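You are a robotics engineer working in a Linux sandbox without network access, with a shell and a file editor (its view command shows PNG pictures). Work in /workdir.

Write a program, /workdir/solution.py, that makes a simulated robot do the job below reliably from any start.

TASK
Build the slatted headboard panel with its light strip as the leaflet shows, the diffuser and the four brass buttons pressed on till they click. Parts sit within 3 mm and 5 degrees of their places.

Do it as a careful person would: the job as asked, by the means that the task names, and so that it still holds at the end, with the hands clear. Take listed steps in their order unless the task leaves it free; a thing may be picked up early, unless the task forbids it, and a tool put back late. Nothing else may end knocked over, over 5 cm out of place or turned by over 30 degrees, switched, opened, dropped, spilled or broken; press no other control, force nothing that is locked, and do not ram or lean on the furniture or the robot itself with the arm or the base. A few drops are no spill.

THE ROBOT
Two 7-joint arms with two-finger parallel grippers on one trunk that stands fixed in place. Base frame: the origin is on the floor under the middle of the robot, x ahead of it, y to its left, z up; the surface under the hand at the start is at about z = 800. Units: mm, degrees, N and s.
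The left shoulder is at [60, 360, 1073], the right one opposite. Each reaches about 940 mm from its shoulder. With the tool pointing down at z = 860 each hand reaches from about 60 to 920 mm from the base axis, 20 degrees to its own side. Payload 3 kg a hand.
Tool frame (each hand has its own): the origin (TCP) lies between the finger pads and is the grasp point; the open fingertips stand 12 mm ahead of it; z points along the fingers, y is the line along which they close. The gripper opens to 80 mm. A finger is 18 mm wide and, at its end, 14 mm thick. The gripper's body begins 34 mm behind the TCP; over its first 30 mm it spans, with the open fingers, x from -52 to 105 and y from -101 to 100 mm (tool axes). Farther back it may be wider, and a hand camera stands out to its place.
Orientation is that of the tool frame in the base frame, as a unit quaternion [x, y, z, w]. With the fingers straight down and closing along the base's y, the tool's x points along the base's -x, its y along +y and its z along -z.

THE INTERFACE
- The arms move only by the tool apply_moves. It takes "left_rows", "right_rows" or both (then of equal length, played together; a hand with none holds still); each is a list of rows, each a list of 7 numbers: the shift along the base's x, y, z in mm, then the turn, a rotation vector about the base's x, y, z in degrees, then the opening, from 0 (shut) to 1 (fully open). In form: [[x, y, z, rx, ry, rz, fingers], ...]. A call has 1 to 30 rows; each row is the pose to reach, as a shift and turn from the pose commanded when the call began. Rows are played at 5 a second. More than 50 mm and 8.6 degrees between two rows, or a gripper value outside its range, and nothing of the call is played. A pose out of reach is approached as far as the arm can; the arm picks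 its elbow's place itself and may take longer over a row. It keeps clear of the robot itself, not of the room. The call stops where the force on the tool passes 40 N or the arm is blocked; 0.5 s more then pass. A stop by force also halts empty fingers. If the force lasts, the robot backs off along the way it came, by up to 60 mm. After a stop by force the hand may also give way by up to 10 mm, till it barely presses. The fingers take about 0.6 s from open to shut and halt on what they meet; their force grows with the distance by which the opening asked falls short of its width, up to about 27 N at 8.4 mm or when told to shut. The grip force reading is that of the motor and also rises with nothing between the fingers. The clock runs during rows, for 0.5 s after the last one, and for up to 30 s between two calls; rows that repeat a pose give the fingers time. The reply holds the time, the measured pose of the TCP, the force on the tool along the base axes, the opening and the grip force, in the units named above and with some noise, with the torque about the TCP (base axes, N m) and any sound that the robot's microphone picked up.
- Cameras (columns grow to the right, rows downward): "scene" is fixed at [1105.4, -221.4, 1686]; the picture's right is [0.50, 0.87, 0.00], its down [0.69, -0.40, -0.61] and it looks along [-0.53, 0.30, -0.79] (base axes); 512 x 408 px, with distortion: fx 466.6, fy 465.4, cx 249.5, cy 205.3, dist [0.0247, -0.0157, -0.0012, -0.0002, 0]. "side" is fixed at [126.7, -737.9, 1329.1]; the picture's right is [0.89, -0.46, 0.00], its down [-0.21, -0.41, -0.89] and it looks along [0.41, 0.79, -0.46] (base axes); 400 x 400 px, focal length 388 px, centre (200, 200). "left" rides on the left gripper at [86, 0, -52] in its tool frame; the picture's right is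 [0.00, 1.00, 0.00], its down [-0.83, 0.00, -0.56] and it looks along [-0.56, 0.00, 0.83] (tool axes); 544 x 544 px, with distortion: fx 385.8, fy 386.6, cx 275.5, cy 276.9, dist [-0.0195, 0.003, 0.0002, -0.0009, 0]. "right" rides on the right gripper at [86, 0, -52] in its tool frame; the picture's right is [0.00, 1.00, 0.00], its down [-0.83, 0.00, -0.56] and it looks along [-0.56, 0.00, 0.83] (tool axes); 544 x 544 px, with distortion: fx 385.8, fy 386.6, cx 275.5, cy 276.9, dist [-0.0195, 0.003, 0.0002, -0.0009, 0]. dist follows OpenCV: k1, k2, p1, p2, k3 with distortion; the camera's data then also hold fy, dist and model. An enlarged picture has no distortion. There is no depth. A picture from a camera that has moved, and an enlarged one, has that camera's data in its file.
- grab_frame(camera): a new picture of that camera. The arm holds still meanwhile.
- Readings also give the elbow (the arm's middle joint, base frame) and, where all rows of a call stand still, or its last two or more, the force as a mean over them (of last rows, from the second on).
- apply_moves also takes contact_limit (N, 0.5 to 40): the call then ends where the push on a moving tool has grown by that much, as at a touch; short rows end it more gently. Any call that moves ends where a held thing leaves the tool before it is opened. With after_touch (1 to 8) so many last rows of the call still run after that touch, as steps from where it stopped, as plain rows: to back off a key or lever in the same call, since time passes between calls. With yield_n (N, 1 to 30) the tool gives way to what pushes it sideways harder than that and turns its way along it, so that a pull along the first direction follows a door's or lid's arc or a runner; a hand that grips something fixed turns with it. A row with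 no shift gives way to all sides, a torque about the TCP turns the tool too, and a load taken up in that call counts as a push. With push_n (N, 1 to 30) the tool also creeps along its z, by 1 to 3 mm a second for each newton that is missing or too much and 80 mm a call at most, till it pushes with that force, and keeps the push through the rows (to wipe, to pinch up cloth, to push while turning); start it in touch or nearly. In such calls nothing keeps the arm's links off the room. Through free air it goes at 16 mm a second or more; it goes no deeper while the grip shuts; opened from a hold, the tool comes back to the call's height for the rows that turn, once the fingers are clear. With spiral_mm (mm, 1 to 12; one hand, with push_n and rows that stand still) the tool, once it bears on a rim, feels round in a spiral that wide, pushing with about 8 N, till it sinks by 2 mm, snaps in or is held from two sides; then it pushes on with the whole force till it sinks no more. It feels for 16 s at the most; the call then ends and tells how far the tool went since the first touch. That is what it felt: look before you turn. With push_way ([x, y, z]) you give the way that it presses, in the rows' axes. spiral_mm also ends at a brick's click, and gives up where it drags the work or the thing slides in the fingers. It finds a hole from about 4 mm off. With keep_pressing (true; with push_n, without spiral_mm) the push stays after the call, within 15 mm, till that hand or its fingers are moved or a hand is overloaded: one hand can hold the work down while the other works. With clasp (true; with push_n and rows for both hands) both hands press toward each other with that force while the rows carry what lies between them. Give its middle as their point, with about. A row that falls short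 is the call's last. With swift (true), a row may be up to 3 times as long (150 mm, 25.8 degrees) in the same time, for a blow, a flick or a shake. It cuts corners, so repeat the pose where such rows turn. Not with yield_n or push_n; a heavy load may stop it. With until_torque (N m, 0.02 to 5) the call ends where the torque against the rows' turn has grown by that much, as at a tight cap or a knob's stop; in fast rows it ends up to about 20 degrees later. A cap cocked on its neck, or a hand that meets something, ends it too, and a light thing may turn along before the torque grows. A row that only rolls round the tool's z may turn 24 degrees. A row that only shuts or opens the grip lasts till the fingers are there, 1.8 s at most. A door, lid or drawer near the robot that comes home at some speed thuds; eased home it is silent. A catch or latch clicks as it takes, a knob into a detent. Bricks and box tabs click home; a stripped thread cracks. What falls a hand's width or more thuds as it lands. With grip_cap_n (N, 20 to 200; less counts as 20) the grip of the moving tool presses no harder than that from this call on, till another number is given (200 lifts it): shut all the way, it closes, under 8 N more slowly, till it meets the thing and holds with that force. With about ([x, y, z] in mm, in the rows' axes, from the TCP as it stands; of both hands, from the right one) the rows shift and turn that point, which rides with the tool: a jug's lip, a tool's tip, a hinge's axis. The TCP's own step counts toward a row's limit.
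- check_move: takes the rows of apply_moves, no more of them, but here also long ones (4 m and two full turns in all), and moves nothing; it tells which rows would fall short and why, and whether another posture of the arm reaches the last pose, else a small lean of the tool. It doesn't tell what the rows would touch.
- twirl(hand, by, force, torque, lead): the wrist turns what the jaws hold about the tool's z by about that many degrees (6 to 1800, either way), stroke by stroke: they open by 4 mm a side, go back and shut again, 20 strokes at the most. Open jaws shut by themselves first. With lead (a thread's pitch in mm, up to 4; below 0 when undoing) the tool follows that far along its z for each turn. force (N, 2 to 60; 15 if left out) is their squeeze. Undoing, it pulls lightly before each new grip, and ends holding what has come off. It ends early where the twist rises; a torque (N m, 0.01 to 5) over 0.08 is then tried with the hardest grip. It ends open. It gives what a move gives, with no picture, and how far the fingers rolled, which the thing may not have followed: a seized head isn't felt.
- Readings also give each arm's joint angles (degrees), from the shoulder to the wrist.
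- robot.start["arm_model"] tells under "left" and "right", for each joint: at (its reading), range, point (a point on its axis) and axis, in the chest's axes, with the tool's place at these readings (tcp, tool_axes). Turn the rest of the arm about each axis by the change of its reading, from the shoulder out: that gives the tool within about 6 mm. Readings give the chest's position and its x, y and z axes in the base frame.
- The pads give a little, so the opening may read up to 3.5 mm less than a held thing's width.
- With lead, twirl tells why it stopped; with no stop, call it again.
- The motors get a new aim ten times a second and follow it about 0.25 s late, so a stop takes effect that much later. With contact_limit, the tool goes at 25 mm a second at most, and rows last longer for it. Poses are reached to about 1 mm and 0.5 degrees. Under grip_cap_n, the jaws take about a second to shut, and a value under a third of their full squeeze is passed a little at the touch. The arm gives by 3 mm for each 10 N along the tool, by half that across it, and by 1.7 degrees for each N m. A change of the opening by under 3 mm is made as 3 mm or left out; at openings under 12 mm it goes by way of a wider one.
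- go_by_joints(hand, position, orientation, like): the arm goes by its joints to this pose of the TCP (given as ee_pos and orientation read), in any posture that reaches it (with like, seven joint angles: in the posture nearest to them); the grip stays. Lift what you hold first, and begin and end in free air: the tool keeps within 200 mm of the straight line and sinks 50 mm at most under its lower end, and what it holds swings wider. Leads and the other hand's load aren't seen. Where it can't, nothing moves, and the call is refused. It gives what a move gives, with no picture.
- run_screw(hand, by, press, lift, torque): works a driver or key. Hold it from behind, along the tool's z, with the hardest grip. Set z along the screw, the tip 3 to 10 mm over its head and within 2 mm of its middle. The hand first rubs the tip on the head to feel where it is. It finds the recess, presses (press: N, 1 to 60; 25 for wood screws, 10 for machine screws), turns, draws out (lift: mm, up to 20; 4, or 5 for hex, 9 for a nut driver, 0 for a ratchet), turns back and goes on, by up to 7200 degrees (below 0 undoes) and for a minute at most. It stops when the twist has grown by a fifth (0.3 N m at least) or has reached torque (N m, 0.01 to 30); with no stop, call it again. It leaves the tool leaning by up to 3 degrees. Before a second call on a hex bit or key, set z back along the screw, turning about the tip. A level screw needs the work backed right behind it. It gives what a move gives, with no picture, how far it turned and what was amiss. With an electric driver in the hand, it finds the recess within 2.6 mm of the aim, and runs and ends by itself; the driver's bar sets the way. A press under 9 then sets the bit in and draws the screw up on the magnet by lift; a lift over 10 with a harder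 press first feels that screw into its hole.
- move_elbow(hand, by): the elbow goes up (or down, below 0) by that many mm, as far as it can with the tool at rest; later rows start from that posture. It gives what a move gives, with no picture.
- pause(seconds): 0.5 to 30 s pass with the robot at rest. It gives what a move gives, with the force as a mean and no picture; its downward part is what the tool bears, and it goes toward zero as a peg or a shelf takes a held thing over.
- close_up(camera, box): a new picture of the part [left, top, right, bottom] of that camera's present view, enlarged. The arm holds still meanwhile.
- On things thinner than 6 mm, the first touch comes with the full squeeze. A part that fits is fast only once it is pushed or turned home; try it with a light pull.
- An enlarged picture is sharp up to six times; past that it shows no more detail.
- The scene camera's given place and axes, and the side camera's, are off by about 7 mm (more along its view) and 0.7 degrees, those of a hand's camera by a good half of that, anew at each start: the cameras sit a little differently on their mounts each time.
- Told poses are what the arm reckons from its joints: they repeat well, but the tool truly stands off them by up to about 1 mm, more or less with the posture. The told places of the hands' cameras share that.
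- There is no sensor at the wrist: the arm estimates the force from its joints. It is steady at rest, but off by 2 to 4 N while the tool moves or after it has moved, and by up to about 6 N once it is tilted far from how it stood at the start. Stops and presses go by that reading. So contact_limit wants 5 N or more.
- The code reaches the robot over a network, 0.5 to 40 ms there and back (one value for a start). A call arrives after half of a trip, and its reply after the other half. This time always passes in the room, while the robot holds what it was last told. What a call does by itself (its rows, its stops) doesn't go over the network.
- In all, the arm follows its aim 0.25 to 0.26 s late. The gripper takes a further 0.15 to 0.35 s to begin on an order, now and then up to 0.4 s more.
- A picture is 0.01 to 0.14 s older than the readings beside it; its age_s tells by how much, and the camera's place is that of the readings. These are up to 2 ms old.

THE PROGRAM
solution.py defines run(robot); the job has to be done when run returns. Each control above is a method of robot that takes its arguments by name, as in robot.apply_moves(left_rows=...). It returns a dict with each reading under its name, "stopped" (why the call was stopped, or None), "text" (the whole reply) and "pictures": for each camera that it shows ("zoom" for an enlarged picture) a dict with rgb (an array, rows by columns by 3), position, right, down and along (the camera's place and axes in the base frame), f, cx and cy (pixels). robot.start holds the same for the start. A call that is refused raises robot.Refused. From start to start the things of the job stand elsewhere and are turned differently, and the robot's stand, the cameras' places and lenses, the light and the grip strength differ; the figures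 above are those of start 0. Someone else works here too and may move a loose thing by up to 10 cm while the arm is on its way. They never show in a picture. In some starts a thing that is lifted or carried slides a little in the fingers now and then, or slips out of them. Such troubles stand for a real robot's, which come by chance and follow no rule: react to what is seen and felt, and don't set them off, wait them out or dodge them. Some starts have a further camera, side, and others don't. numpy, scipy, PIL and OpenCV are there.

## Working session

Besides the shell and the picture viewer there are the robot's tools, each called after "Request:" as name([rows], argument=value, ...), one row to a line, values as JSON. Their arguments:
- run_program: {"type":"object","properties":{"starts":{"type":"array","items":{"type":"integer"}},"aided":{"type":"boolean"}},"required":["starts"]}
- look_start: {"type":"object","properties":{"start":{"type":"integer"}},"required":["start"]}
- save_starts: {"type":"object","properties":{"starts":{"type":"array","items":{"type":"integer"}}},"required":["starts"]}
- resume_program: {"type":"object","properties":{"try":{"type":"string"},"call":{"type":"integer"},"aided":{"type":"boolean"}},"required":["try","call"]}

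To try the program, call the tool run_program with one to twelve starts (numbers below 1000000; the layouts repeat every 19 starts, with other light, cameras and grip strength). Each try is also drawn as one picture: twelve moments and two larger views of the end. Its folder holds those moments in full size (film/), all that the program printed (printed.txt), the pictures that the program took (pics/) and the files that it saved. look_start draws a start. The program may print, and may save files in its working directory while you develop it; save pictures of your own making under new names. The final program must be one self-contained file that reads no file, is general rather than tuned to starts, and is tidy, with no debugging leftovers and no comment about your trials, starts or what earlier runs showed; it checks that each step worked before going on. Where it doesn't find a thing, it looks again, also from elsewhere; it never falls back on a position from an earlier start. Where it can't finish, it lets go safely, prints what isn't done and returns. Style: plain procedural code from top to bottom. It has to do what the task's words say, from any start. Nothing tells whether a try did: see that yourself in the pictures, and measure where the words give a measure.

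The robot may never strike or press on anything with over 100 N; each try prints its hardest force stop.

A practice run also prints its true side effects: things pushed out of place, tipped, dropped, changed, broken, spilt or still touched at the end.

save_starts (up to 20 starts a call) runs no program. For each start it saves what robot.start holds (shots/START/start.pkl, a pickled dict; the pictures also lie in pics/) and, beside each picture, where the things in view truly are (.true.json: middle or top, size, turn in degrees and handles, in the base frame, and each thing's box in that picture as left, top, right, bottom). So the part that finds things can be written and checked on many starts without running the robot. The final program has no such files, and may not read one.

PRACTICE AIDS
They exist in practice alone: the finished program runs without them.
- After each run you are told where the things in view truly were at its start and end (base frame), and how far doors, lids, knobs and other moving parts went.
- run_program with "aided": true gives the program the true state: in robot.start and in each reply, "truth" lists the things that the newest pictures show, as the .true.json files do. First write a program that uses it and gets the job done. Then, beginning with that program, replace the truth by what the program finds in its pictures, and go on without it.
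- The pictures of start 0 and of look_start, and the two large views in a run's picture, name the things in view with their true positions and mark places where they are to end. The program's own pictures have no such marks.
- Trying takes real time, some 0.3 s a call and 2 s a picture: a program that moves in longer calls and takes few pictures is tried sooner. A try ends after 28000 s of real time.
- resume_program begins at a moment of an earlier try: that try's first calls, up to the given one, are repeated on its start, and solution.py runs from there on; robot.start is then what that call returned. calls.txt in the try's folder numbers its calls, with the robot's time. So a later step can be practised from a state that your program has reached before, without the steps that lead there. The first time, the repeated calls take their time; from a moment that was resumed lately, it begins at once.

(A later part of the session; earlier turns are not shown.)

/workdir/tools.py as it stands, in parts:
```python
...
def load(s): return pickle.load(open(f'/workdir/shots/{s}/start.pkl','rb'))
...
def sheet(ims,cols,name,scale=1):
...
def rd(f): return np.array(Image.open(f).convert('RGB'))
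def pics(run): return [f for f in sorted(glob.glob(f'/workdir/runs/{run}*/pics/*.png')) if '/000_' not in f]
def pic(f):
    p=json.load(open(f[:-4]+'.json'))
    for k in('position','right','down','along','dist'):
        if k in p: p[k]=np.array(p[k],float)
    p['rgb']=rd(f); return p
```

```bash
cd /workdir; python3 -c "
from tools import *
F=pics('004'); print([(i,f[-13:-4]) for i,f in enumerate(F)])
ims=[rd(f)[::-1,::-1] for f in F]
sheet([ims[i] for i in (7,12,18,21,22,26)]+[rd(F[i])[::-1,::-1] for i in (-5,-3,-1)],3,'v/a.png')
"
```

```text
[(0, '/003_left'), (1, '/006_left'), (2, '/007_zoom'), (3, '/008_zoom'), (4, '/009_zoom'), (5, '/010_zoom'), (6, '/012_left'), (7, '/013_zoom'), (8, '/014_zoom'), (9, '/015_zoom'), (10, '/016_zoom'), (11, '/019_left'), (12, '/020_zoom'), (13, '/021_zoom'), (14, '/022_zoom'), (15, '/023_zoom'), (16, '/025_left'), (17, '/026_zoom'), (18, '/027_zoom'), (19, '/028_zoom'), (20, '/031_left'), (21, '/032_zoom'), (22, '/033_zoom'), (23, '/034_zoom'), (24, '/035_zoom'), (25, '/039_left'), (26, '/040_zoom'), (27, '/041_side'), (28, '046_right'), (29, '/047_zoom'), (30, '049_right'), (31, '/050_zoom'), (32, '052_right'), (33, '/053_zoom')]
```

View /workdir/v/a.png

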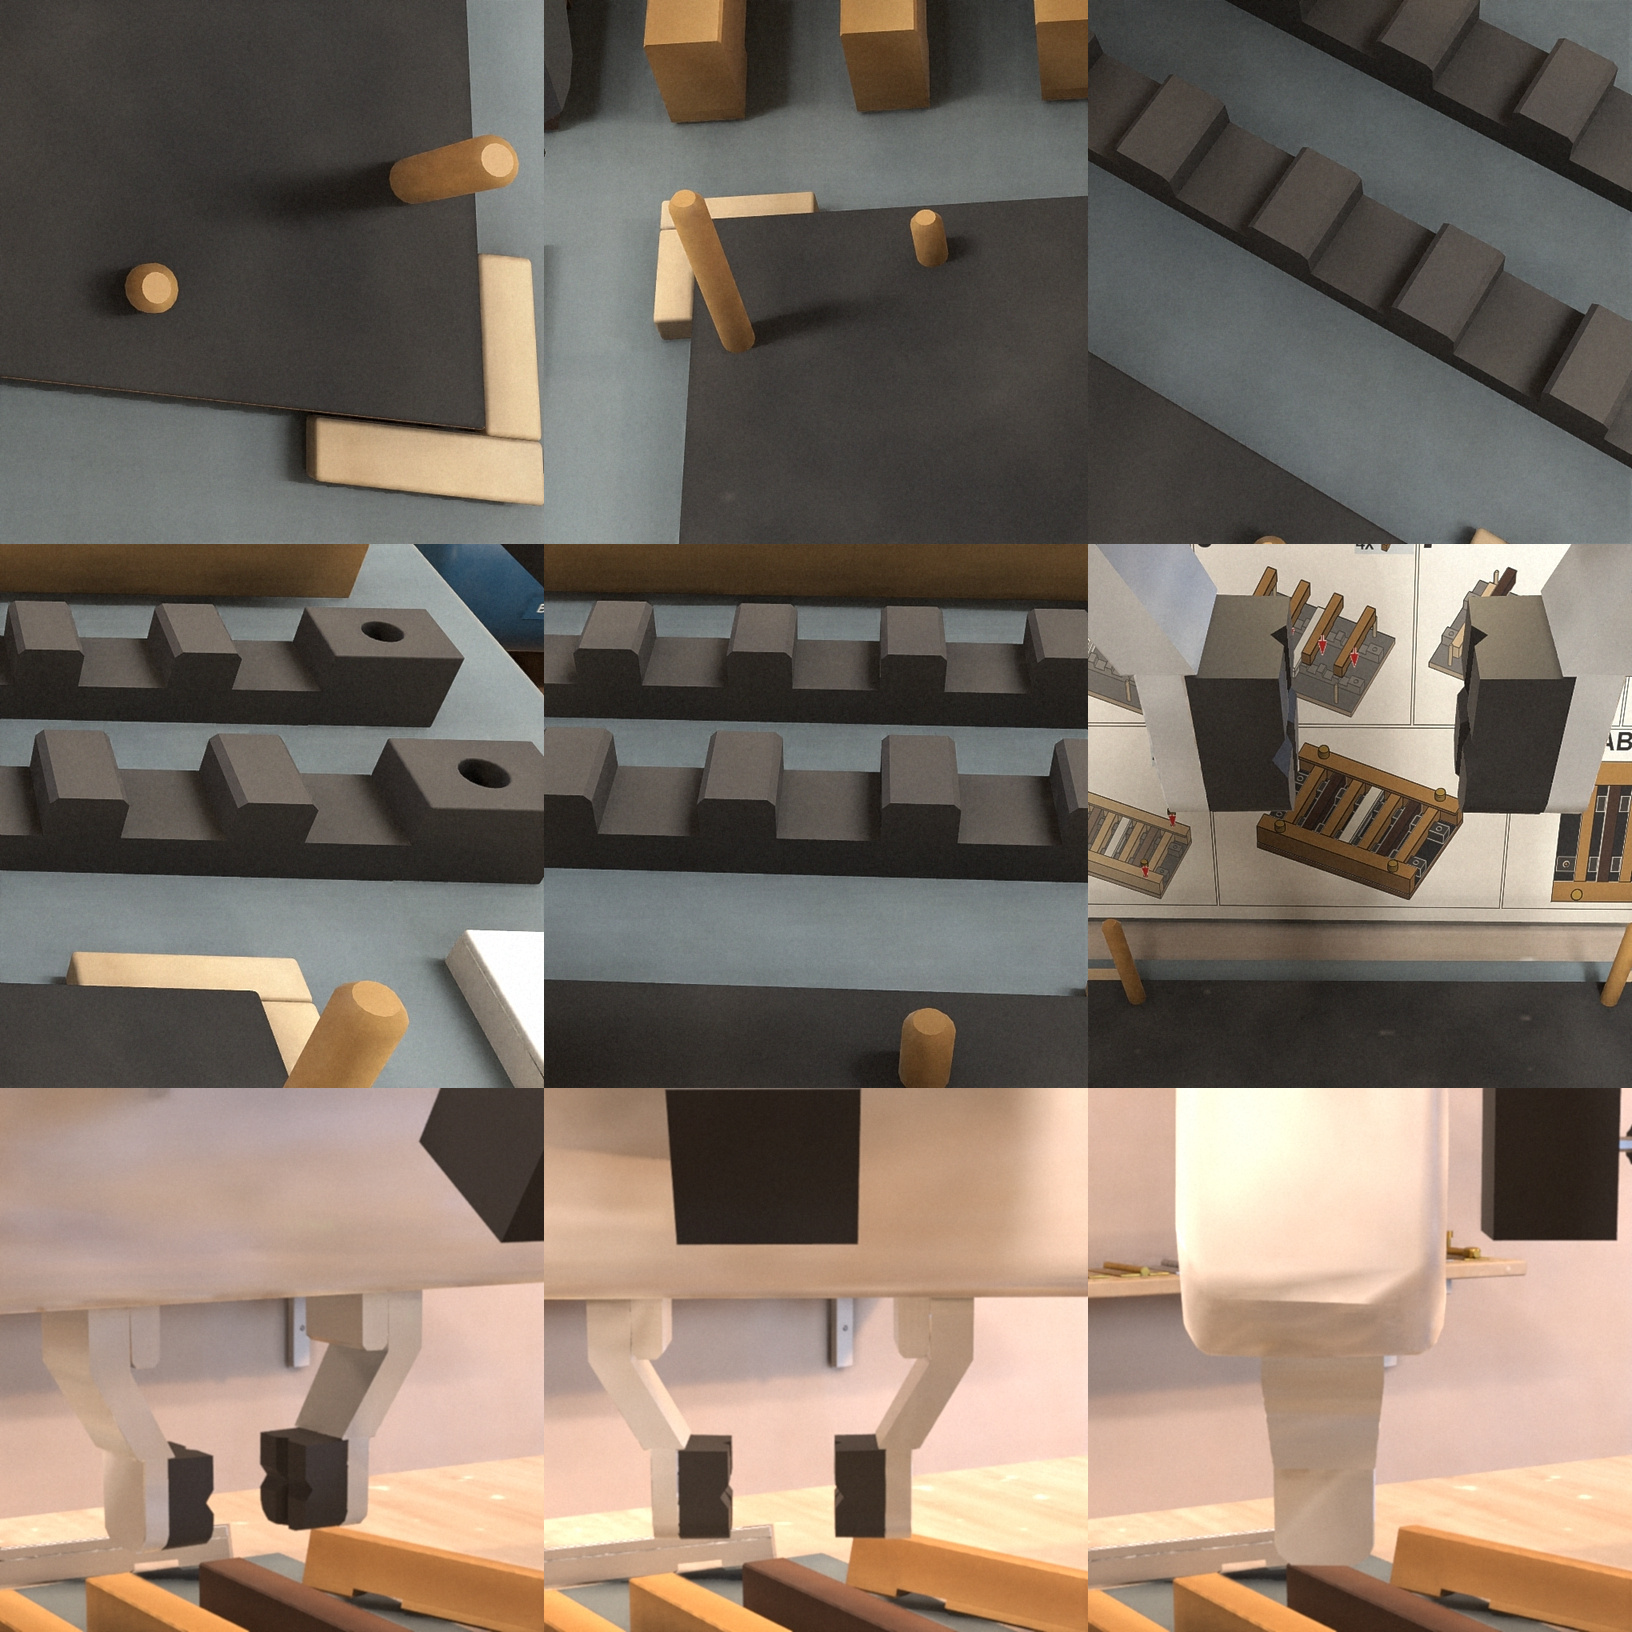

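```bash
cd /workdir; cat > m2.py <<'E'
from tools import *
from scipy.spatial.transform import Rotation as Rot
from scipy.optimize import least_squares
def view(p):
    v=dict(p); v['img']=cv2.GaussianBlur(p['rgb'].astype(np.float32),(0,0),0.7)
    R=np.array([p['right'],p['down'],p['along']]); u,_,w=np.linalg.svd(R); v['R0']=u@w; v['c0']=np.array(p['position'],float); return v
def cam(v,m):
    return Rot.from_rotvec(m[3:6],degrees=True).as_matrix()@v['R0'], v['c0']+v['R0'].T@m[:3]
def proj(v,m,X):
    R,c=cam(v,m); d=(X-c)@R.T; x=d[:,0]/d[:,2]; y=d[:,1]/d[:,2]
    if 'dist' in v:
        k1,k2,p1,p2,k3=v['dist']; r=x*x+y*y; s=1+k1*r+k2*r*r
        x,y=x*s+2*p1*x*y+p2*(r+2*x*x),y*s+p1*(r+2*y*y)+2*p2*x*y
    o=m[6] if len(m)>6 and 'dist' not in v else 0
    return np.stack([v['cx']+v['f']*x+o,v['cy']+v.get('fy',v['f'])*y+o],-1)
def seg(a,b,n):
    a=np.array(a,float);b=np.array(b,float); t=(np.arange(n)+0.5)/n*0.8+0.1
    return np.hstack([a+(b-a)*t[:,None],np.tile((b-a)/np.linalg.norm(b-a),(n,1))])
def rect(x0,x1,y0,y1,z,nx,ny): return [seg([x0,y,z],[x1,y,z],nx) for y in(y0,y1)]+[seg([x,y0,z],[x,y1,z],ny) for x in (x0,x1)]
def circ(c,r,n):
    a=np.arange(n)*2*np.pi/n; return np.stack([c[0]+r*np.cos(a),c[1]+r*np.sin(a),c[2]+0*a,-np.sin(a),np.cos(a),0*a],1)
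def sil(c,r,z0,z1,eye,n):
    d=np.array(eye[:2])-c; L=np.linalg.norm(d); a=np.arctan2(d[1],d[0]); b=np.arccos(min(r/L,1))
    return [seg([*(c+r*np.array([np.cos(a+s*b),np.sin(a+s*b)])),z0],[*(c+r*np.array([np.cos(a+s*b),np.sin(a+s*b)])),z1],n) for s in(-1,1)]
def hidden(P,eye,boxes):
    d=eye-P; d=np.where(abs(d)<1e-9,1e-9,d); out=np.zeros(len(P),bool)
    for lo,hi in boxes:
        a=(np.array(lo)+0.15-P)/d; b=(np.array(hi)-0.15-P)/d
        out|=np.maximum(np.minimum(a,b).max(1),0)<np.minimum(np.maximum(a,b).min(1),1)
    return out
def match(v,m,E,reach):
    uv=proj(v,m,E[:,:3]); t=proj(v,m,E[:,:3]+0.3*E[:,3:])-uv; L=np.linalg.norm(t,axis=1); t/=L[:,None]; n=np.stack([-t[:,1],t[:,0]],1)
    s=np.arange(-reach-1,reach+1.01,0.5)
    pts=uv[:,None,None]+s[None,:,None,None]*n[:,None,None]+np.array([-1.5,0,1.5])[None,None,:,None]*t[:,None,None]
    pts=pts.reshape(len(uv),-1,2).astype(np.float32)
    I=cv2.remap(v['img'],pts[...,0],pts[...,1],cv2.INTER_LINEAR).reshape(len(uv),len(s),3,3).mean(2)
    g=np.linalg.norm(I[:,2:]-I[:,:-2],axis=2); s=s[1:-1]
    pk=(g[:,1:-1]>=g[:,2:])&(g[:,1:-1]>=g[:,:-2]); sc=pk*np.minimum(g[:,1:-1],25)*np.exp(-0.5*(s[1:-1]/(0.6*reach))**2)
    k=sc.argmax(1)+1; i=np.arange(len(k)); a,b,c=g[i,k-1],g[i,k],g[i,k+1]
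    off=s[k]+0.25*(a-c)/np.minimum(a-2*b+c,-1e-6)
    ok=(sc.max(1)>1.5)&(uv.min(1)>reach+3)&(uv.max(1)<541-reach)&(L>0.08*v['f']/300)
    return uv+off[:,None]*n,n,ok*np.minimum(b/15,1)
def fit(views,models,par,free,reaches,verbose=True):
    par=dict(par)
    def mount(q,v): return np.array([q[v['h']+k] for k in('cx','cy','cz','rx','ry','rz')]+[q['zo']])
    for rmm in reaches:
        M=[]
        for v in views:
            m=mount(par,v); eye=cam(v,m)[1]; E,B=models(par,eye)
            R,c=cam(v,m); dep=(E[:,:3]-c)@R[2]; uv=proj(v,m,E[:,:3])
            vis=np.where(~hidden(E[:,:3],eye,B)&(dep>30)&(uv.min(1)>0)&(uv.max(1)<544)&(np.linalg.norm(E[:,:3]-c,axis=1)<dep*1.5))[0]
            if len(vis)<3: continue
            reach=max(2,round(rmm*v['f']/np.median(dep[vis])))
            q,n,w=match(v,m,E[vis],reach)
            if 'dist' in v: w=w*~((q[:,1]>370)&((q[:,0]<170)|(q[:,0]>380)))
            k=w>0; M.append((v,eye,vis[k],q[k],n[k],w[k]*np.median(dep[vis])/v['f']))
        def res(x):
            q=dict(par); q.update(zip(free,x))
            return np.concatenate([w*((proj(v,mount(q,v),models(q,eye)[0][vis,:3])-qq)*n).sum(1) for v,eye,vis,qq,n,w in M]+[0.01*(x-x0)])
        x0=np.array([par[k] for k in free],float)
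        r=least_squares(res,x0,loss='cauchy',f_scale=max(0.25,rmm/4),max_nfev=8)
        par.update(zip(free,r.x))
        if verbose: print(rmm,len(r.fun),'med',np.median(abs(r.fun)).round(3))
    if verbose: print({k:round(float(par[k]),2) for k in free})
    return par,M,mount
def draw(M,models,par,mount):
    out=[]
    for v,eye,vis,q,n,w in M:
        im=cv2.resize(v['rgb'],None,fx=1.5,fy=1.5); 
        for a in proj(v,mount(par,v),models(par,eye)[0][vis,:3]): cv2.circle(im,(int(a[0]*1.5+0.75),int(a[1]*1.5+0.75)),1,(0,255,0),-1)
        out.append(im)
    return out
def place(E,B,x,y,z,yaw):
    R=Rot.from_euler('z',yaw,degrees=True).as_matrix(); t=np.array([x,y,z]); E=np.vstack(E)
    return np.hstack([E[:,:3]@R.T+t,E[:,3:]@R.T]),[(np.minimum(R@lo,R@hi)+t,np.maximum(R@lo,R@hi)+t) for lo,hi in B]
def panel(q,eye):
    E=rect(-q['pw'],q['pw'],-q['pl'],q['pl'],0,30,40); e=eye-[q['px'],q['py'],q['pz']]; B=[]
    for sx in(-1,1):
        for sy in(-1,1):
            for x,y,h,n in((q['sx'],q['sy'],q['sh'],4),(q['tx'],q['ty'],q['th'],10)):
                c=np.array([sx*x,sy*y]); E+=sil(c,q['dr'],0,h-3,e,n)+[circ([*c,h],q['tr'],12)]
    return place(E,B,q['px'],q['py'],q['pz'],q['pyaw'])
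P0=dict(px=582,py=130,pz=822,pyaw=0,pw=106,pl=152,sx=47,sy=136,sh=14,tx=93,ty=110,th=48,dr=4,tr=2.3,zo=0)
for h in 'LR': P0.update({h+k:0 for k in('cx','cy','cz','rx','ry','rz')})
ML=['L'+k for k in('cx','cy','cz','rx','ry','rz')];MR=['R'+k for k in('cx','cy','cz','rx','ry','rz')]
def getv(F,h): 
    V=[view(pic(f)) for f in F]
    for v in V: v['h']=h
    return V
if __name__=='__main__':
    V=getv(pics('004')[:16],'L'); W=[v for v in V if 'dist' in v]
    par,M,mount=fit(W,panel,P0,['px','py','pyaw','Lcx','Lcy','Lcz'],[10,7,5])
    par,M,mount=fit(W,panel,par,['px','py','pz','pyaw','pw','pl','sx','sy','tx','ty']+ML,[4,3,2])
    par,M,mount=fit(V,panel,par,['px','py','pz','pyaw','pw','pl','sx','sy','tx','ty','sh','th','dr','tr','zo']+ML,[2,1.5,1,0.7])
    pickle.dump(par,open('v/par.pkl','wb'))
    D=draw(M,panel,par,mount); sheet([D[i] for i in(1,7,12,13)],2,'v/a.png')
E
time python3 m2.py
```

```text
10 1177 med 1.136
7 1170 med 0.787
5 1168 med 0.733
{'px': 580.13, 'py': 129.01, 'pyaw': -0.44, 'Lcx': 3.96, 'Lcy': -4.4, 'Lcz': 4.26}
4 1179 med 0.232
3 1170 med 0.171
2 1145 med 0.158
{'px': 579.87, 'py': 129.08, 'pz': 823.61, 'pyaw': 0.43, 'pw': 105.21, 'pl': 150.37, 'sx': 45.1, 'sy': 133.32, 'tx': 93.24, 'ty': 110.18, 'Lcx': 0.1, 'Lcy': -3.03, 'Lcz': 4.49, 'Lrx': -0.21, 'Lry': -0.62, 'Lrz': 0.74}
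2 2003 med 0.107
1.5 2008 med 0.101
1 2008 med 0.097
0.7 2008 med 0.097
{'px': 579.85, 'py': 129.01, 'pz': 823.57, 'pyaw': 0.36, 'pw': 107.21, 'pl': 153.18, 'sx': 46.01, 'sy': 135.94, 'tx': 95.03, 'ty': 112.35, 'sh': 13.83, 'th': 48.83, 'dr': 4.11, 'tr': 2.55, 'zo': 1.34, 'Lcx': 0.36, 'Lcy': -2.93, 'Lcz': -1.76, 'Lrx': -0.25, 'Lry': -0.58, 'Lrz': 0.68}
real	0m8.755s
user	0m11.165s
sys	0m0.250s
```

View /workdir/v/a.png

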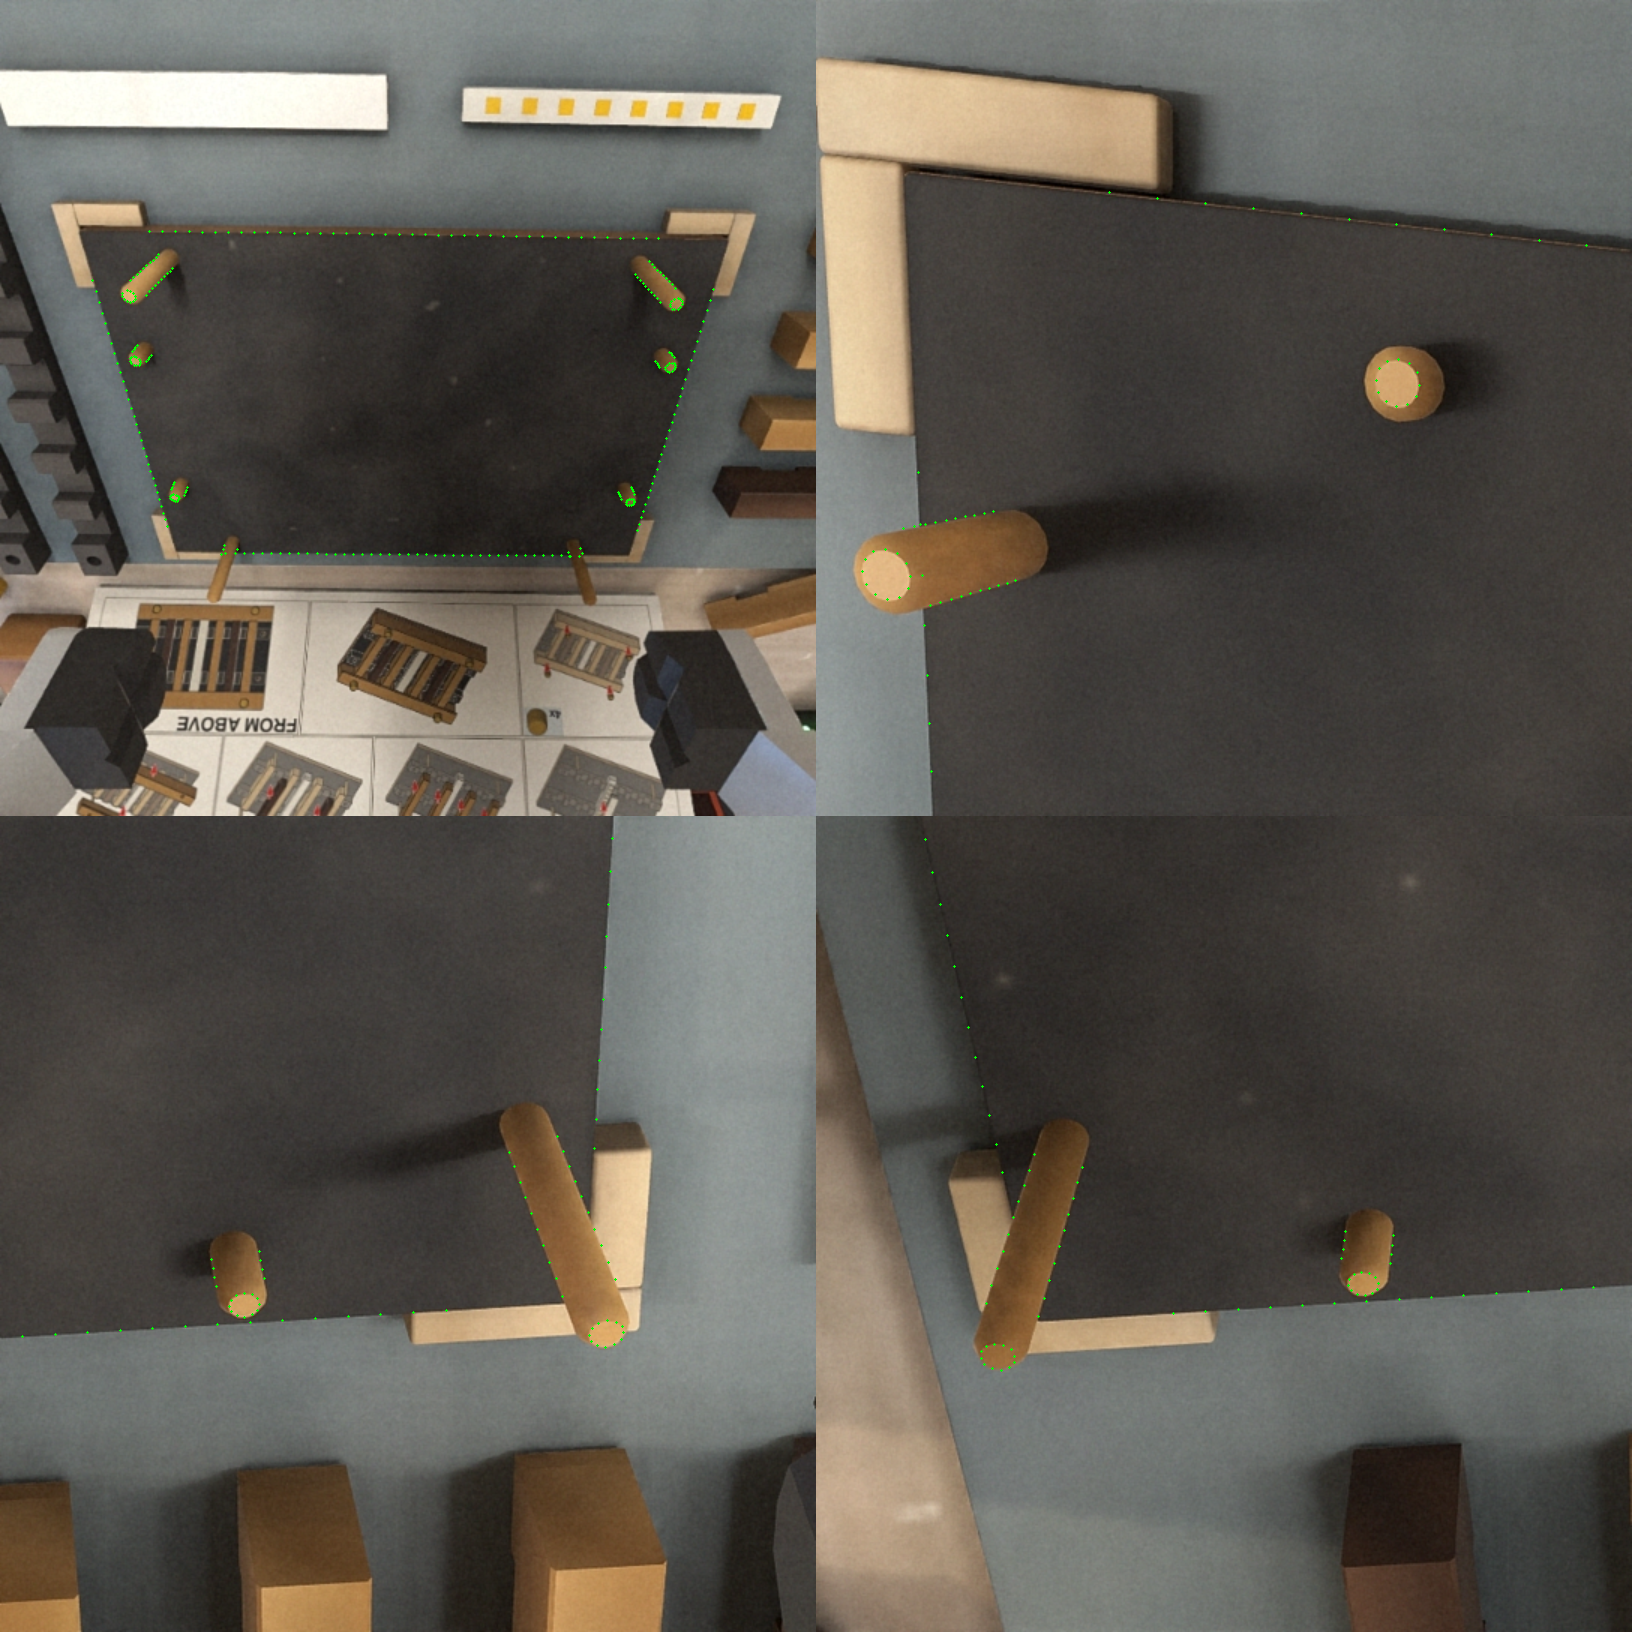

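```bash
cd /workdir; cat > m3.py <<'E'
from m2 import *
def prism(prof,y0,y1,ny,dens):
    E=[]
    for i,(x,z) in enumerate(prof):
        x2,z2=prof[(i+1)%len(prof)]
        E.append(seg([x,y0,z],[x,y1,z],ny))
        for y in(y0,y1): E.append(seg([x,y,z],[x2,y,z2],dens[i] if dens else 4))
    return E
def box(l,w,h): return rect(-l/2,l/2,-w/2,w/2,h,20,4)+rect(-l/2,l/2,-w/2,w/2,0,8,2)+[seg([x,y,0],[x,y,h],3) for x in(-l/2,l/2) for y in(-w/2,w/2)],[(np.array([-l/2,-w/2,0]),np.array([l/2,w/2,h]))]
def batten(q):
    L=q['bl']/2; w=q['bw']/2; h=q['bh']; f=q['bf']; prof=[(-L,0),(-L,h)]; B=[(np.array([-L,-w,0]),np.array([L,w,f]))]; last=-L
    for k in range(-3,4):
        a,b=k*q['pitch']-q['nw']/2,k*q['pitch']+q['nw']/2
        c=q['ch'] if k>-3 else 0; d=q['ch'] if k<3 else 0
        prof+=[(a-c,h),(a,h-c-1e-3),(a,f),(b,f),(b,h-d-1e-3),(b+d,h)]; B.append((np.array([last,-w,0]),np.array([a,w,h-1]))); last=b
    prof+=[(L,h),(L,0)]; B.append((np.array([last,-w,0]),np.array([L,w,h])))
    return prism(prof,-w,w,3,None)+[circ([s*q['hx'],0,h],q['hr'],16) for s in(-1,1)],B
def slat(q):
    L=80;w=q['sw']/2;h=q['sH'];a=q['snx']-q['snw']/2;b=a+q['snw'];d=q['snd']
    prof=[(-L,0),(-L,h),(L,h),(L,0),(b,0),(b,d),(a,d),(a,0),(-a,0),(-a,d),(-b,d),(-b,0)]
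    A=np.array
    return prism(prof,-w,w,3,[4,20,4,3,2,4,2,6,2,4,2,3]),[(A([-L,-w,d]),A([L,w,h])),(A([-L,-w,0]),A([-b,w,h])),(A([b,-w,0]),A([L,w,h])),(A([-a,-w,0]),A([a,w,h]))]
def rail(q):
    A=np.array;h=q['rh'];t=q['rt'];a=-q['rw']/2;b=q['rw']/2;c=a+q['rb']
    prof=[(a,0),(a,h),(b,h),(b,h-t),(c,h-t),(c,0)]
    E=np.vstack(prism(prof,-150,150,20,None)); E=E[:,[1,0,2,4,3,5]]
    return [E]+[circ([s*q['rhx'],q['rhy'],h],q['rhr'],16) for s in(-1,1)],[(A([-150,a,0]),A([150,c,h])),(A([-150,a,h-t]),A([150,b,h]))]
def strip(q):
    E,B=box(130,q['stw'],q['sth'])
    for k in range(8): x=(k-3.5)*q['lp']; E+=rect(x-q['ls'],x+q['ls'],-q['ls'],q['ls'],q['sth']+q['lh'],2,2)
    return E,B
def allm(q,eye):
    O=np.array([q['ox'],q['oy'],q['oz']])
    L=[panel(q,eye)]
    L+=[place(*box(160,q['dw'],q['dh']),*(O+[422,42,812]),90),place(*strip(q),*(O+[422,218,812]),90)]
    b=batten(q); L+=[place(*b,*(O+[552,y,812]),0) for y in(-70,-123)]
    b=slat(q); L+=[place(*b,*(O+[x,405,812]),90) for x in(422,473,524)]
    b=rail(q); L+=[place(*b,*(O+[552,y,812]),0) for y in(-180,)]
    return np.vstack([e for e,b in L]),sum([b for e,b in L],[])
if __name__=='__main__':
    par=pickle.load(open('v/par.pkl','rb'))
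    par.update(ox=0,oy=0,oz=0,bl=295,bw=22,bh=20,bf=10,pitch=37,nw=21,ch=1.3,hx=136,hr=4.5,sw=20,sH=27,snx=46,snw=23,snd=3,rh=38,rt=4,rw=32,rb=22,rhx=112,rhy=-5,rhr=4.5,stw=12,sth=10.5,lp=15,ls=3,lh=0.3,dw=20,dh=9)
    V=getv(pics('004')[:25]+pics('003')[7:14],'L'); W=[v for v in V if 'dist' in v]
    pan=['px','py','pz','pyaw','pw','pl','sx','sy','tx','ty','sh','th','ox','oy','oz']
    par,M,mount=fit(W,allm,par,pan+ML+['pitch','hx'],[3,2])
    free=pan+ML+'dr tr zo bl bw bh bf pitch nw ch hx hr sw sH snx snw snd rh rt rw rb rhx rhy rhr stw sth lp ls dw dh'.split()
    par,M,mount=fit(V,allm,par,free,[2,1.2,0.8])
    pickle.dump(par,open('v/par2.pkl','wb'))
    D=draw(M,allm,par,mount); sheet([D[i] for i in(21,24,27,31)],2,'v/a.png')
E
time python3 m3.py
```

```text
3 7906 med 0.39
2 7333 med 0.332
{'px': 579.79, 'py': 128.95, 'pz': 823.72, 'pyaw': 0.14, 'pw': 106.82, 'pl': 152.58, 'sx': 45.85, 'sy': 135.52, 'tx': 94.73, 'ty': 111.93, 'sh': 13.62, 'th': 48.67, 'ox': -0.24, 'oy': -0.23, 'oz': 1.06, 'Lcx': 2.41, 'Lcy': -2.95, 'Lcz': -0.68, 'Lrx': -0.24, 'Lry': -0.24, 'Lrz': 0.53, 'pitch': 36.66, 'hx': 135.9}
2 11063 med 0.247
1.2 11003 med 0.177
0.8 11422 med 0.137
{'px': 579.85, 'py': 129.09, 'pz': 824.12, 'pyaw': -0.03, 'pw': 104.99, 'pl': 149.95, 'sx': 45.02, 'sy': 133.11, 'tx': 93.02, 'ty': 109.96, 'sh': 13.54, 'th': 47.88, 'ox': -0.25, 'oy': -0.82, 'oz': 1.24, 'Lcx': 1.37, 'Lcy': -2.46, 'Lcz': 4.73, 'Lrx': -0.28, 'Lry': -0.41, 'Lrz': 0.33, 'dr': 4.02, 'tr': 2.5, 'zo': 1.12, 'bl': 294.87, 'bw': 22.12, 'bh': 19.39, 'bf': 9.47, 'pitch': 36.04, 'nw': 20.7, 'ch': 1.55, 'hx': 133.12, 'hr': 4.44, 'sw': 20.12, 'sH': 26.04, 'snx': 45.36, 'snw': 22.98, 'snd': 4.12, 'rh': 37.21, 'rt': 4.28, 'rw': 32.99, 'rb': 28.97, 'rhx': 110.13, 'rhy': -5.24, 'rhr': 4.62, 'stw': 12.13, 'sth':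 10.62, 'lp': 15.01, 'ls': 3.07, 'dw': 23.74, 'dh': 4.76}
real	3m15.965s
user	3m20.555s
sys	0m0.338s
```

View /workdir/v/a.png

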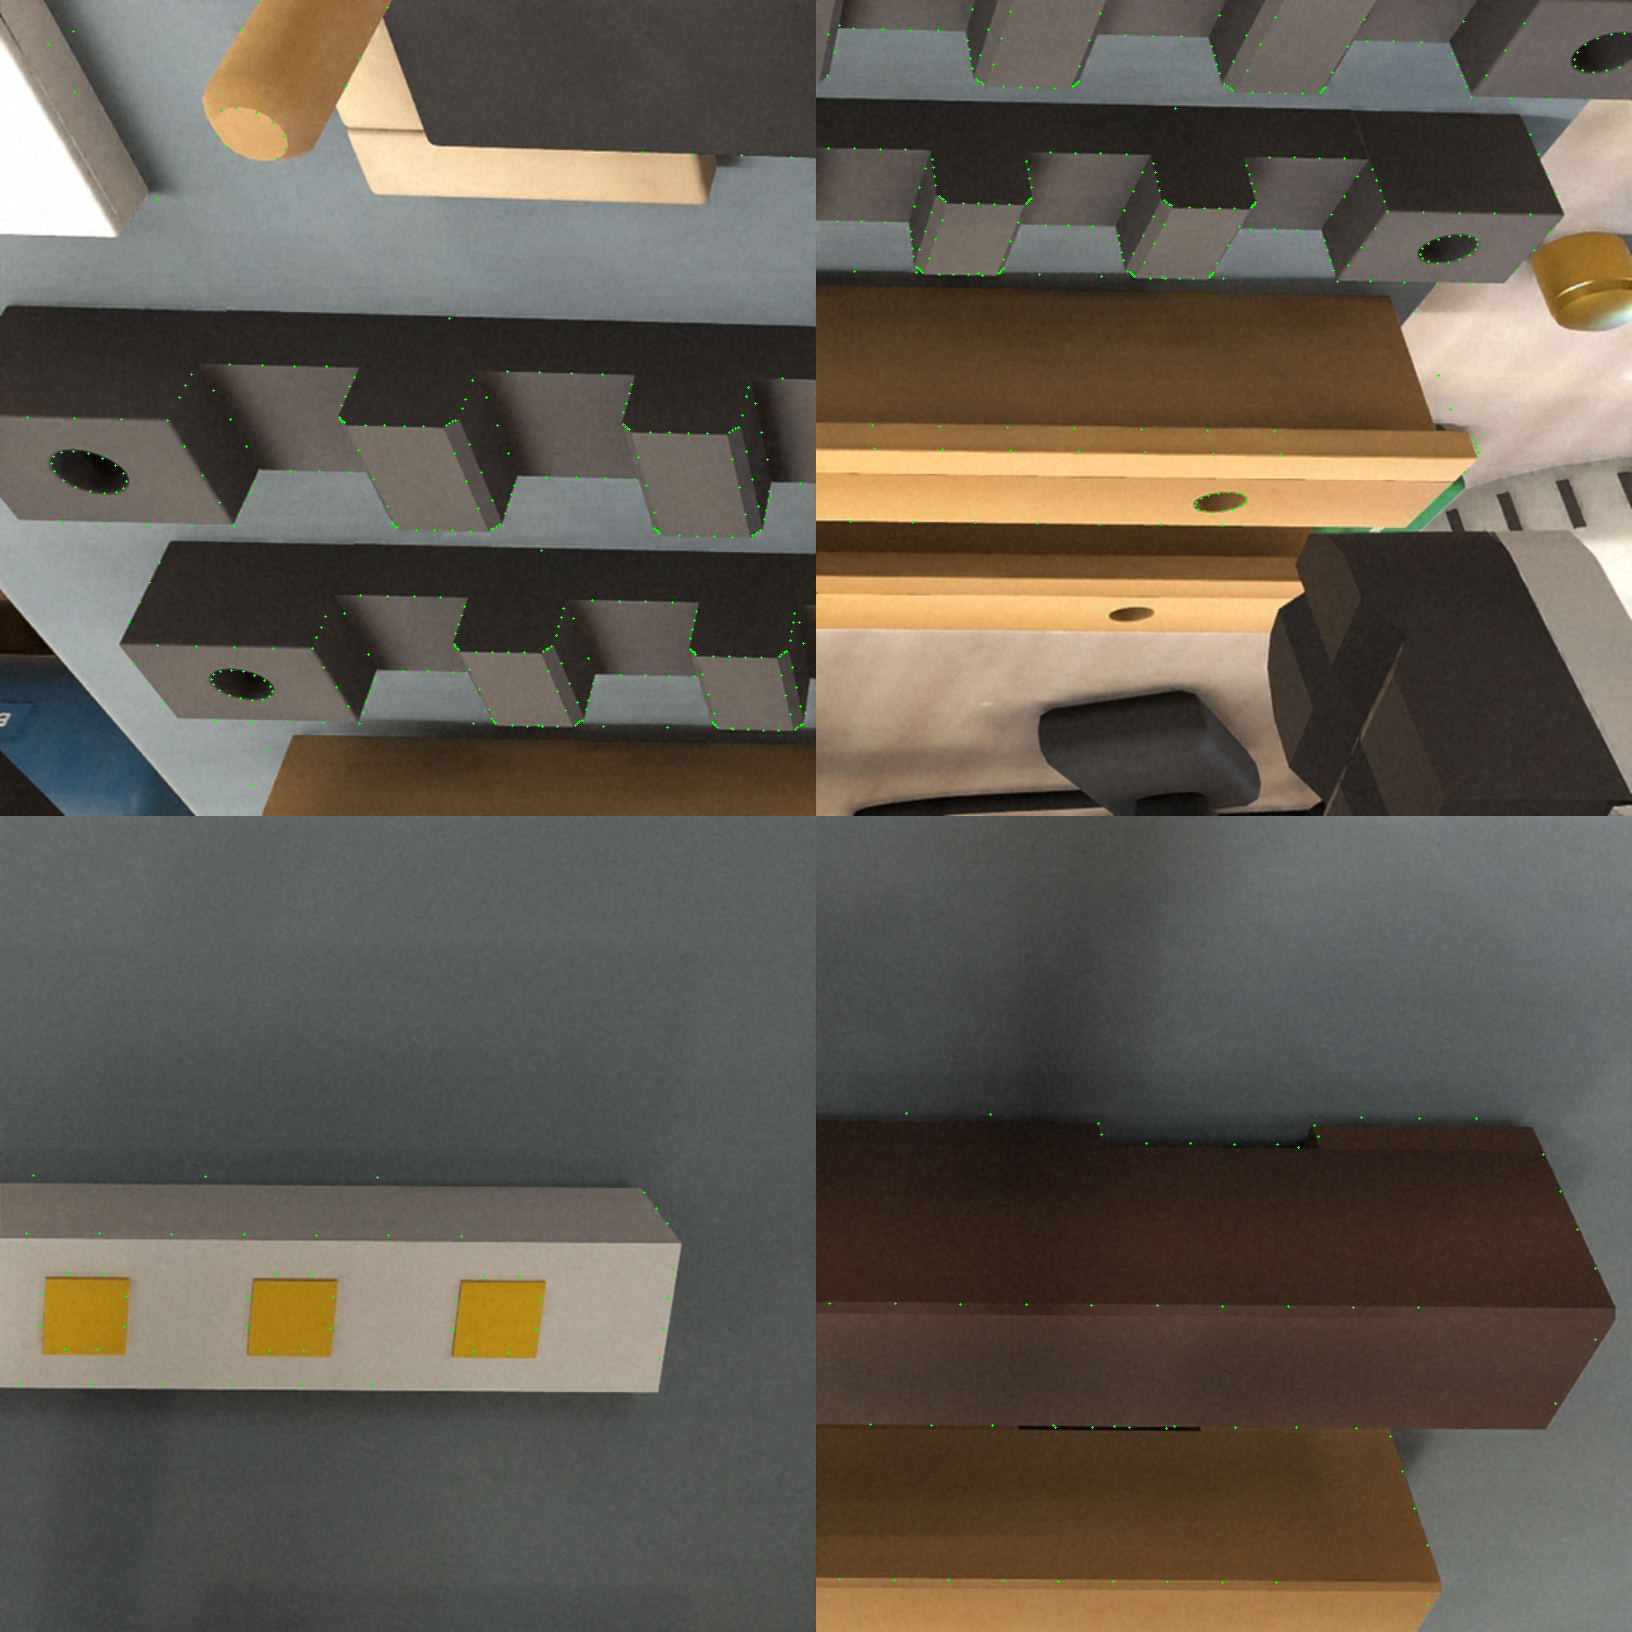

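```bash
cd /workdir; cat > lib1.py <<'E'
import numpy as np, pickle
from scipy.spatial.transform import Rotation as Rot
DOWN = Rot.from_quat([0,1,0,0])
class S: pass
def pose(h,r=None):
    r=r or S.last; return np.array(r[h+'_ee_pos'],float), Rot.from_quat(r[h+'_orientation'])
def init(robot):
    S.robot=robot; S.last=robot.start; S.g={h:min(1,robot.start[h+'_finger_gap']/80) for h in('left','right')}
def rep(h,r,tag=''):
    known=('ee_pos','orientation','force','wrist_torque','finger_gap','grip_force','joint angles','elbow','mean force')
    ex={k:v for k,v in r.items() if not(k.endswith(known) or k in('text','pictures','time_s','stopped') or 'chest' in k or 'allow' in k)}
    print(h[0],tag,r[h+'_ee_pos'],'F',r.get(h+'_mean force',r[h+'_force']),'gap',r[h+'_finger_gap'],r[h+'_grip_force'],r['stopped'] or '',r['time_s'],ex or '')
def go(h,p,R=None,g=None,step=40,hold=1,quiet=False,**kw):
    p0,R0=pose(h); R=R0 if R is None else R; p=np.array(p,float)
    g=S.g[h] if g is None else g/80
    rv=(R*R0.inv()).as_rotvec(degrees=True)
    n=int(max(1,np.ceil(np.linalg.norm(p-p0)/step),np.ceil(np.linalg.norm(rv)/8)))
    rows=[list((p-p0)*k/n)+list(rv*k/n)+[g] for k in range(1,n+1)]
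    rows+=[rows[-1]]*hold
    r=S.robot.apply_moves(**{h+'_rows':[[float(v) for v in x] for x in rows]},**kw)
    S.last=r; S.g[h]=g
    if not quiet: rep(h,r,'e%s %s'%(np.round(pose(h)[0]-p,1),np.round((pose(h)[1]*R.inv()).as_rotvec(degrees=True),1)))
    return r
def grip(h,g,**kw):
    S.g[h]=g/80; r=S.last=S.robot.apply_moves(**{h+'_rows':[[0,0,0,0,0,0,g/80]]*3},**kw); rep(h,r,'grip'); return r
def Rz(a): return Rot.from_euler('z',a,degrees=True)
def Ry(a): return Rot.from_euler('y',a,degrees=True)
def Rx(a): return Rot.from_euler('x',a,degrees=True)
CAM=np.array([86.,0,-52]); ALONG=np.array([-0.5625,0,0.8268])
def look(h,target,dist,yaw=0,pitch=0,**kw):
    R=Rz(yaw)*Ry(-pitch)*DOWN
    c=np.array(target,float)-dist*R.apply(ALONG)
    return go(h,c-R.apply(CAM),R,**kw)
def proj(p,X):
    d=np.asarray(X,float)-p['position']; z=d@p['along']
    return np.stack([p['cx']+p['f']*(d@p['right'])/z,p['cy']+p.get('fy',p['f'])*(d@p['down'])/z],-1)
def shot(h): return S.robot.grab_frame(camera=h)['pictures'][h]
def zoom(h,p,X,half):
    u,v=proj(p,X); u=min(max(u,half),544-half); v=min(max(v,half),544-half)
    return S.robot.close_up(camera=h,box=[float(u-half),float(v-half),float(u+half),float(v+half)])['pictures']['zoom']
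E
cat lib1.py > solution.py; cat >> solution.py <<'E'
def pick(h,p,R,op):
    p=np.array(p,float)
    go(h,[p[0],p[1],950],R,op,quiet=True); go(h,p+[0,0,30],R,quiet=True);go(h,p+[0,0,30],R,quiet=True); go(h,p,R,step=15,contact_limit=12)
    grip(h,0); shot(h); go(h,[p[0],p[1],940],R,quiet=True)
def put(h,p,R,op,over=22):
    p=np.array(p,float)
    go(h,[p[0],p[1],940],R,quiet=True); go(h,p+[0,0,over],R); go(h,p+[0,0,over],R);go(h,p+[0,0,over],R); shot(h)
    go(h,p-[0,0,3],R,step=4,contact_limit=10); rep(h,S.robot.pause(seconds=0.5),'pause'); shot(h)
    grip(h,op); go(h,[p[0],p[1],950],R,quiet=True)
def run(robot):
    init(robot)
    go('left',[450,450,1080],quiet=True)
    pick('right',[552,-70,827],DOWN,32)
    put('right',[625,130,839],Rz(90)*DOWN,32)
    pick('right',[552,-123,827],DOWN,30)
    put('right',[535,130,839],Rz(90)*DOWN,32)
    go('right',[450,-350,1080],DOWN,quiet=True)
    pick('left',[575,405,839],Rz(-90)*DOWN,32)
    put('left',[580,166,857],DOWN,23,over=20)
    pick('left',[524,405,839],Rz(-90)*DOWN,32)
    put('left',[580,238,857],DOWN,23,over=20)
    pick('left',[626,405,839],Rz(-90)*DOWN,32)
    put('left',[580,202,857],DOWN,23,over=20)
    # diffuser underside
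    pick('left',[422,70,826],Rz(-90)*DOWN,32)
    go('left',[480,150,1100],Rx(-60)*Rz(-90)*DOWN)
    look('right',[480,150,1100],330,70,50); p=shot('right'); zoom('right',p,[480,150,1100],130)
    go('left',[480,150,1100],Rz(-90)*DOWN); p=shot('right')
    go('left',[480,150,1100],Rz(-20)*DOWN); p=shot('right')
    go('left',[480,150,1100],Rz(70)*DOWN); p=shot('right')
E
```

```text
(no output)
```

Request:
run_program(starts=[0])

```text
start 0: the program ran to its end; ended at 137 s after 104 calls; force stops 0; side effects: slats diffuser is still touched; picture: runs/005_start0/film.png
truly, at the start (base frame, mm): notched batten middle [552.0, -70.0, 822.0], turned 0.0 degrees; oak capping rail middle [552.0, -180.0, 831.0], turned 0.0 degrees; notched batten middle [552.0, -123.0, 822.0], turned 0.0 degrees; oak capping rail middle [552.0, -242.0, 831.0], turned 0.0 degrees; walnut slat middle [422.0, 405.0, 825.0], turned 0.0 degrees; oak slat middle [473.0, 405.0, 825.0], turned 0.0 degrees; oak slat middle [524.0, 405.0, 825.0], turned 0.0 degrees; oak slat middle [575.0, 405.0, 825.0], turned 0.0 degrees; walnut slat middle [626.0, 405.0, 825.0], turned 0.0 degrees; oak slat middle [725.0, 431.0, 823.0], turned -144.0 degrees; aluminium light channel middle [598.0, 589.0, 819.0], turned 57.0 degrees; light strip middle [422.0, 218.0, 817.0], turned 0.0 degrees; opal diffuser middle [422.0, 42.0, 816.0], turned 0.0 degrees; brass cover button middle [533.0, -284.0, 819.0], turned 178.0 degrees; brass cover button middle [477.0, -341.0, 807.0], turned 106.0 degrees; brass cover button middle [746.0, -177.0, 807.0], turned 73.0 degrees
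truly, at the end (base frame, mm): notched batten middle [626.0, 130.0, 834.0], turned 90.0 degrees; oak capping rail middle [552.0, -180.0, 831.0], turned 0.0 degrees; notched batten middle [510.0, -90.0, 822.0], turned 7.0 degrees; oak capping rail middle [552.0, -242.0, 831.0], turned 0.0 degrees; walnut slat middle [422.0, 405.0, 825.0], turned 0.0 degrees; oak slat middle [473.0, 405.0, 825.0], turned 0.0 degrees; oak slat middle [581.0, 240.0, 841.0], turned 88.0 degrees; oak slat middle [580.0, 165.0, 841.0], turned 92.0 degrees; walnut slat middle [581.0, 203.0, 841.0], turned 90.0 degrees; oak slat middle [725.0, 431.0, 823.0], turned -144.0 degrees; aluminium light channel middle [598.0, 589.0, 819.0], turned 57.0 degrees; light strip middle [422.0, 218.0, 817.0], turned 0.0 degrees; opal diffuser middle [490.0, 177.0, 1091.0], turned 160.0 degrees; brass cover button middle [533.0, -284.0, 819.0], turned 178.0 degrees; brass cover button middle [477.0, -341.0, 807.0], turned 106.0 degrees; brass cover button middle [746.0, -177.0, 807.0], turned 73.0 degrees
 [580.9, 166.4, 876.5] F [-0.4, 0.9, -0.4] gap 19.2 27.4  63.8 
l e[-0.8 -0.1  0.6] [-0.1 -0.3  0. ] [579.2, 165.9, 877.6] F [-1.2, 1.6, 0.0] gap 19.2 26.7  64.7 
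l e[ 0.3 -0.6  1.7] [ 0.1 -0.3  0. ] [580.3, 165.4, 855.7] F [-0.5, -0.1, 4.5] gap 19.2 26.3  66.7 
l pause [580.3, 165.5, 855.7] F [-0.31, -0.13, 3.98] gap 19.2 26.9  67.7 
l grip [580.3, 165.5, 855.8] F [-0.46, 0.17, 0.42] gap 23.4 0.0  69.2 
l e[ 0.  -0.6  0.3] [ 0.2 -0.5  0.2] [524.0, 404.4, 839.3] F [0.4, 0.3, 0.2] gap 32.4 0.1  77.8 
l grip [523.9, 404.4, 839.1] F [0.29, 0.11, 0.22] gap 19.5 26.8  79.3 
l e[0.4 0.3 0.4] [ 0.1 -0.1  0. ] [580.4, 238.3, 877.4] F [-1.0, 0.9, -0.4] gap 19.5 26.8  84.9 
l e[ 0.1 -0.4  0. ] [-0.3  0.1  0. ] [580.1, 237.6, 877.0] F [-0.3, 0.8, -0.6] gap 19.5 26.9  85.8 
l e[-0.1  0.3 -0.1] [ 0.1 -0.1  0. ] [579.9, 238.3, 876.9] F [0.2, 0.7, -0.4] gap 19.5 27.5  86.7 
l e[-0.1  0.2  1.6] [ 0.1 -0.3  0. ] [579.9, 238.2, 855.6] F [-0.8, -0.3, 4.1] gap 19.5 26.9  88.7 
l pause [580.0, 238.2, 855.6] F [-0.64, -0.32, 3.93] gap 19.5 27.0  89.7 
l grip [580.2, 238.0, 854.1] F [-1.11, -0.28, 3.02] gap 23.4 0.1  90.8 
l e[-0.1 -0.1  0.1] [-0.4 -0.2 -0.1] [625.9, 404.9, 839.1] F [-1.1, 0.0, 0.5] gap 32.4 0.1  99.3 
l grip [625.8, 404.9, 839.0] F [-1.16, -0.1, 0.37] gap 19.2 27.4  100.8 
l e[ 0.4 -0.1  0.3] [0.1 0.  0. ] [580.4, 201.9, 877.3] F [-0.4, 0.3, 1.1] gap 19.2 27.0  106.4 
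l e[ 0.5 -0.1  0.6] [0.1 0.  0. ] [580.5, 201.9, 877.6] F [-0.2, 0.2, 1.1] gap 19.2 27.1  107.3 
l e[-0.5  0.6 -0.6] [0.1 0.  0.1] [579.5, 202.6, 876.4] F [-0.4, 0.0, -0.1] gap 19.2 27.1  108.2 
l e[0.5 0.3 1.4] [-0.1 -0.6  0.1] [580.5, 202.3, 855.4] F [-1.0, 0.1, 4.7] gap 19.2 27.0  110.1 
l pause [580.6, 202.2, 855.4] F [-0.54, -0.03, 4.38] gap 19.2 26.6  111.1 
l grip [580.1, 201.9, 854.3] F [-0.3, 0.52, 2.31] gap 23.4 0.1  112.2 
l e[ 0.2  0.4 -1.2] [-0.3 -0.  -0. ] [422.2, 70.4, 824.8] F [-1.3, -0.3, 0.6] gap 32.4 0.1  120.8 
l grip [422.2, 70.2, 824.9] F [-1.19, -0.32, 0.58] gap 19.2 26.7  122.3 
l e[-0.3  0.3  0.1] [ 0.1 -0.  -0. ] [479.7, 150.3, 1100.1] F [-1.1, -2.0, -0.2] gap 19.2 26.8  126.0 
r e[ 0.1 -0.2  0.2] [ 0.2 -0.   0.1] [400.3, -69.3, 1165.8] F [-0.4, -2.1, -1.1] gap 32.1 0.1  128.9 
l e[0.8 0.6 0.3] [-0.2 -0.   0.2] [480.8, 150.6, 1100.3] F [-0.5, 0.6, 0.6] gap 19.5 26.8  131.2 
l e[-0.6 -0.9 -0.2] [-0.1  0.2 -0.4] [479.4, 149.1, 1099.8] F [-0.7, 0.5, 0.1] gap 19.5 26.8  133.7 
l e[-0.2  0.1  0. ] [-0.1  0.1  0.2] [479.8, 150.1, 1100.0] F [0.4, 0.1, 0.4] gap 19.5 26.8  136.9
```

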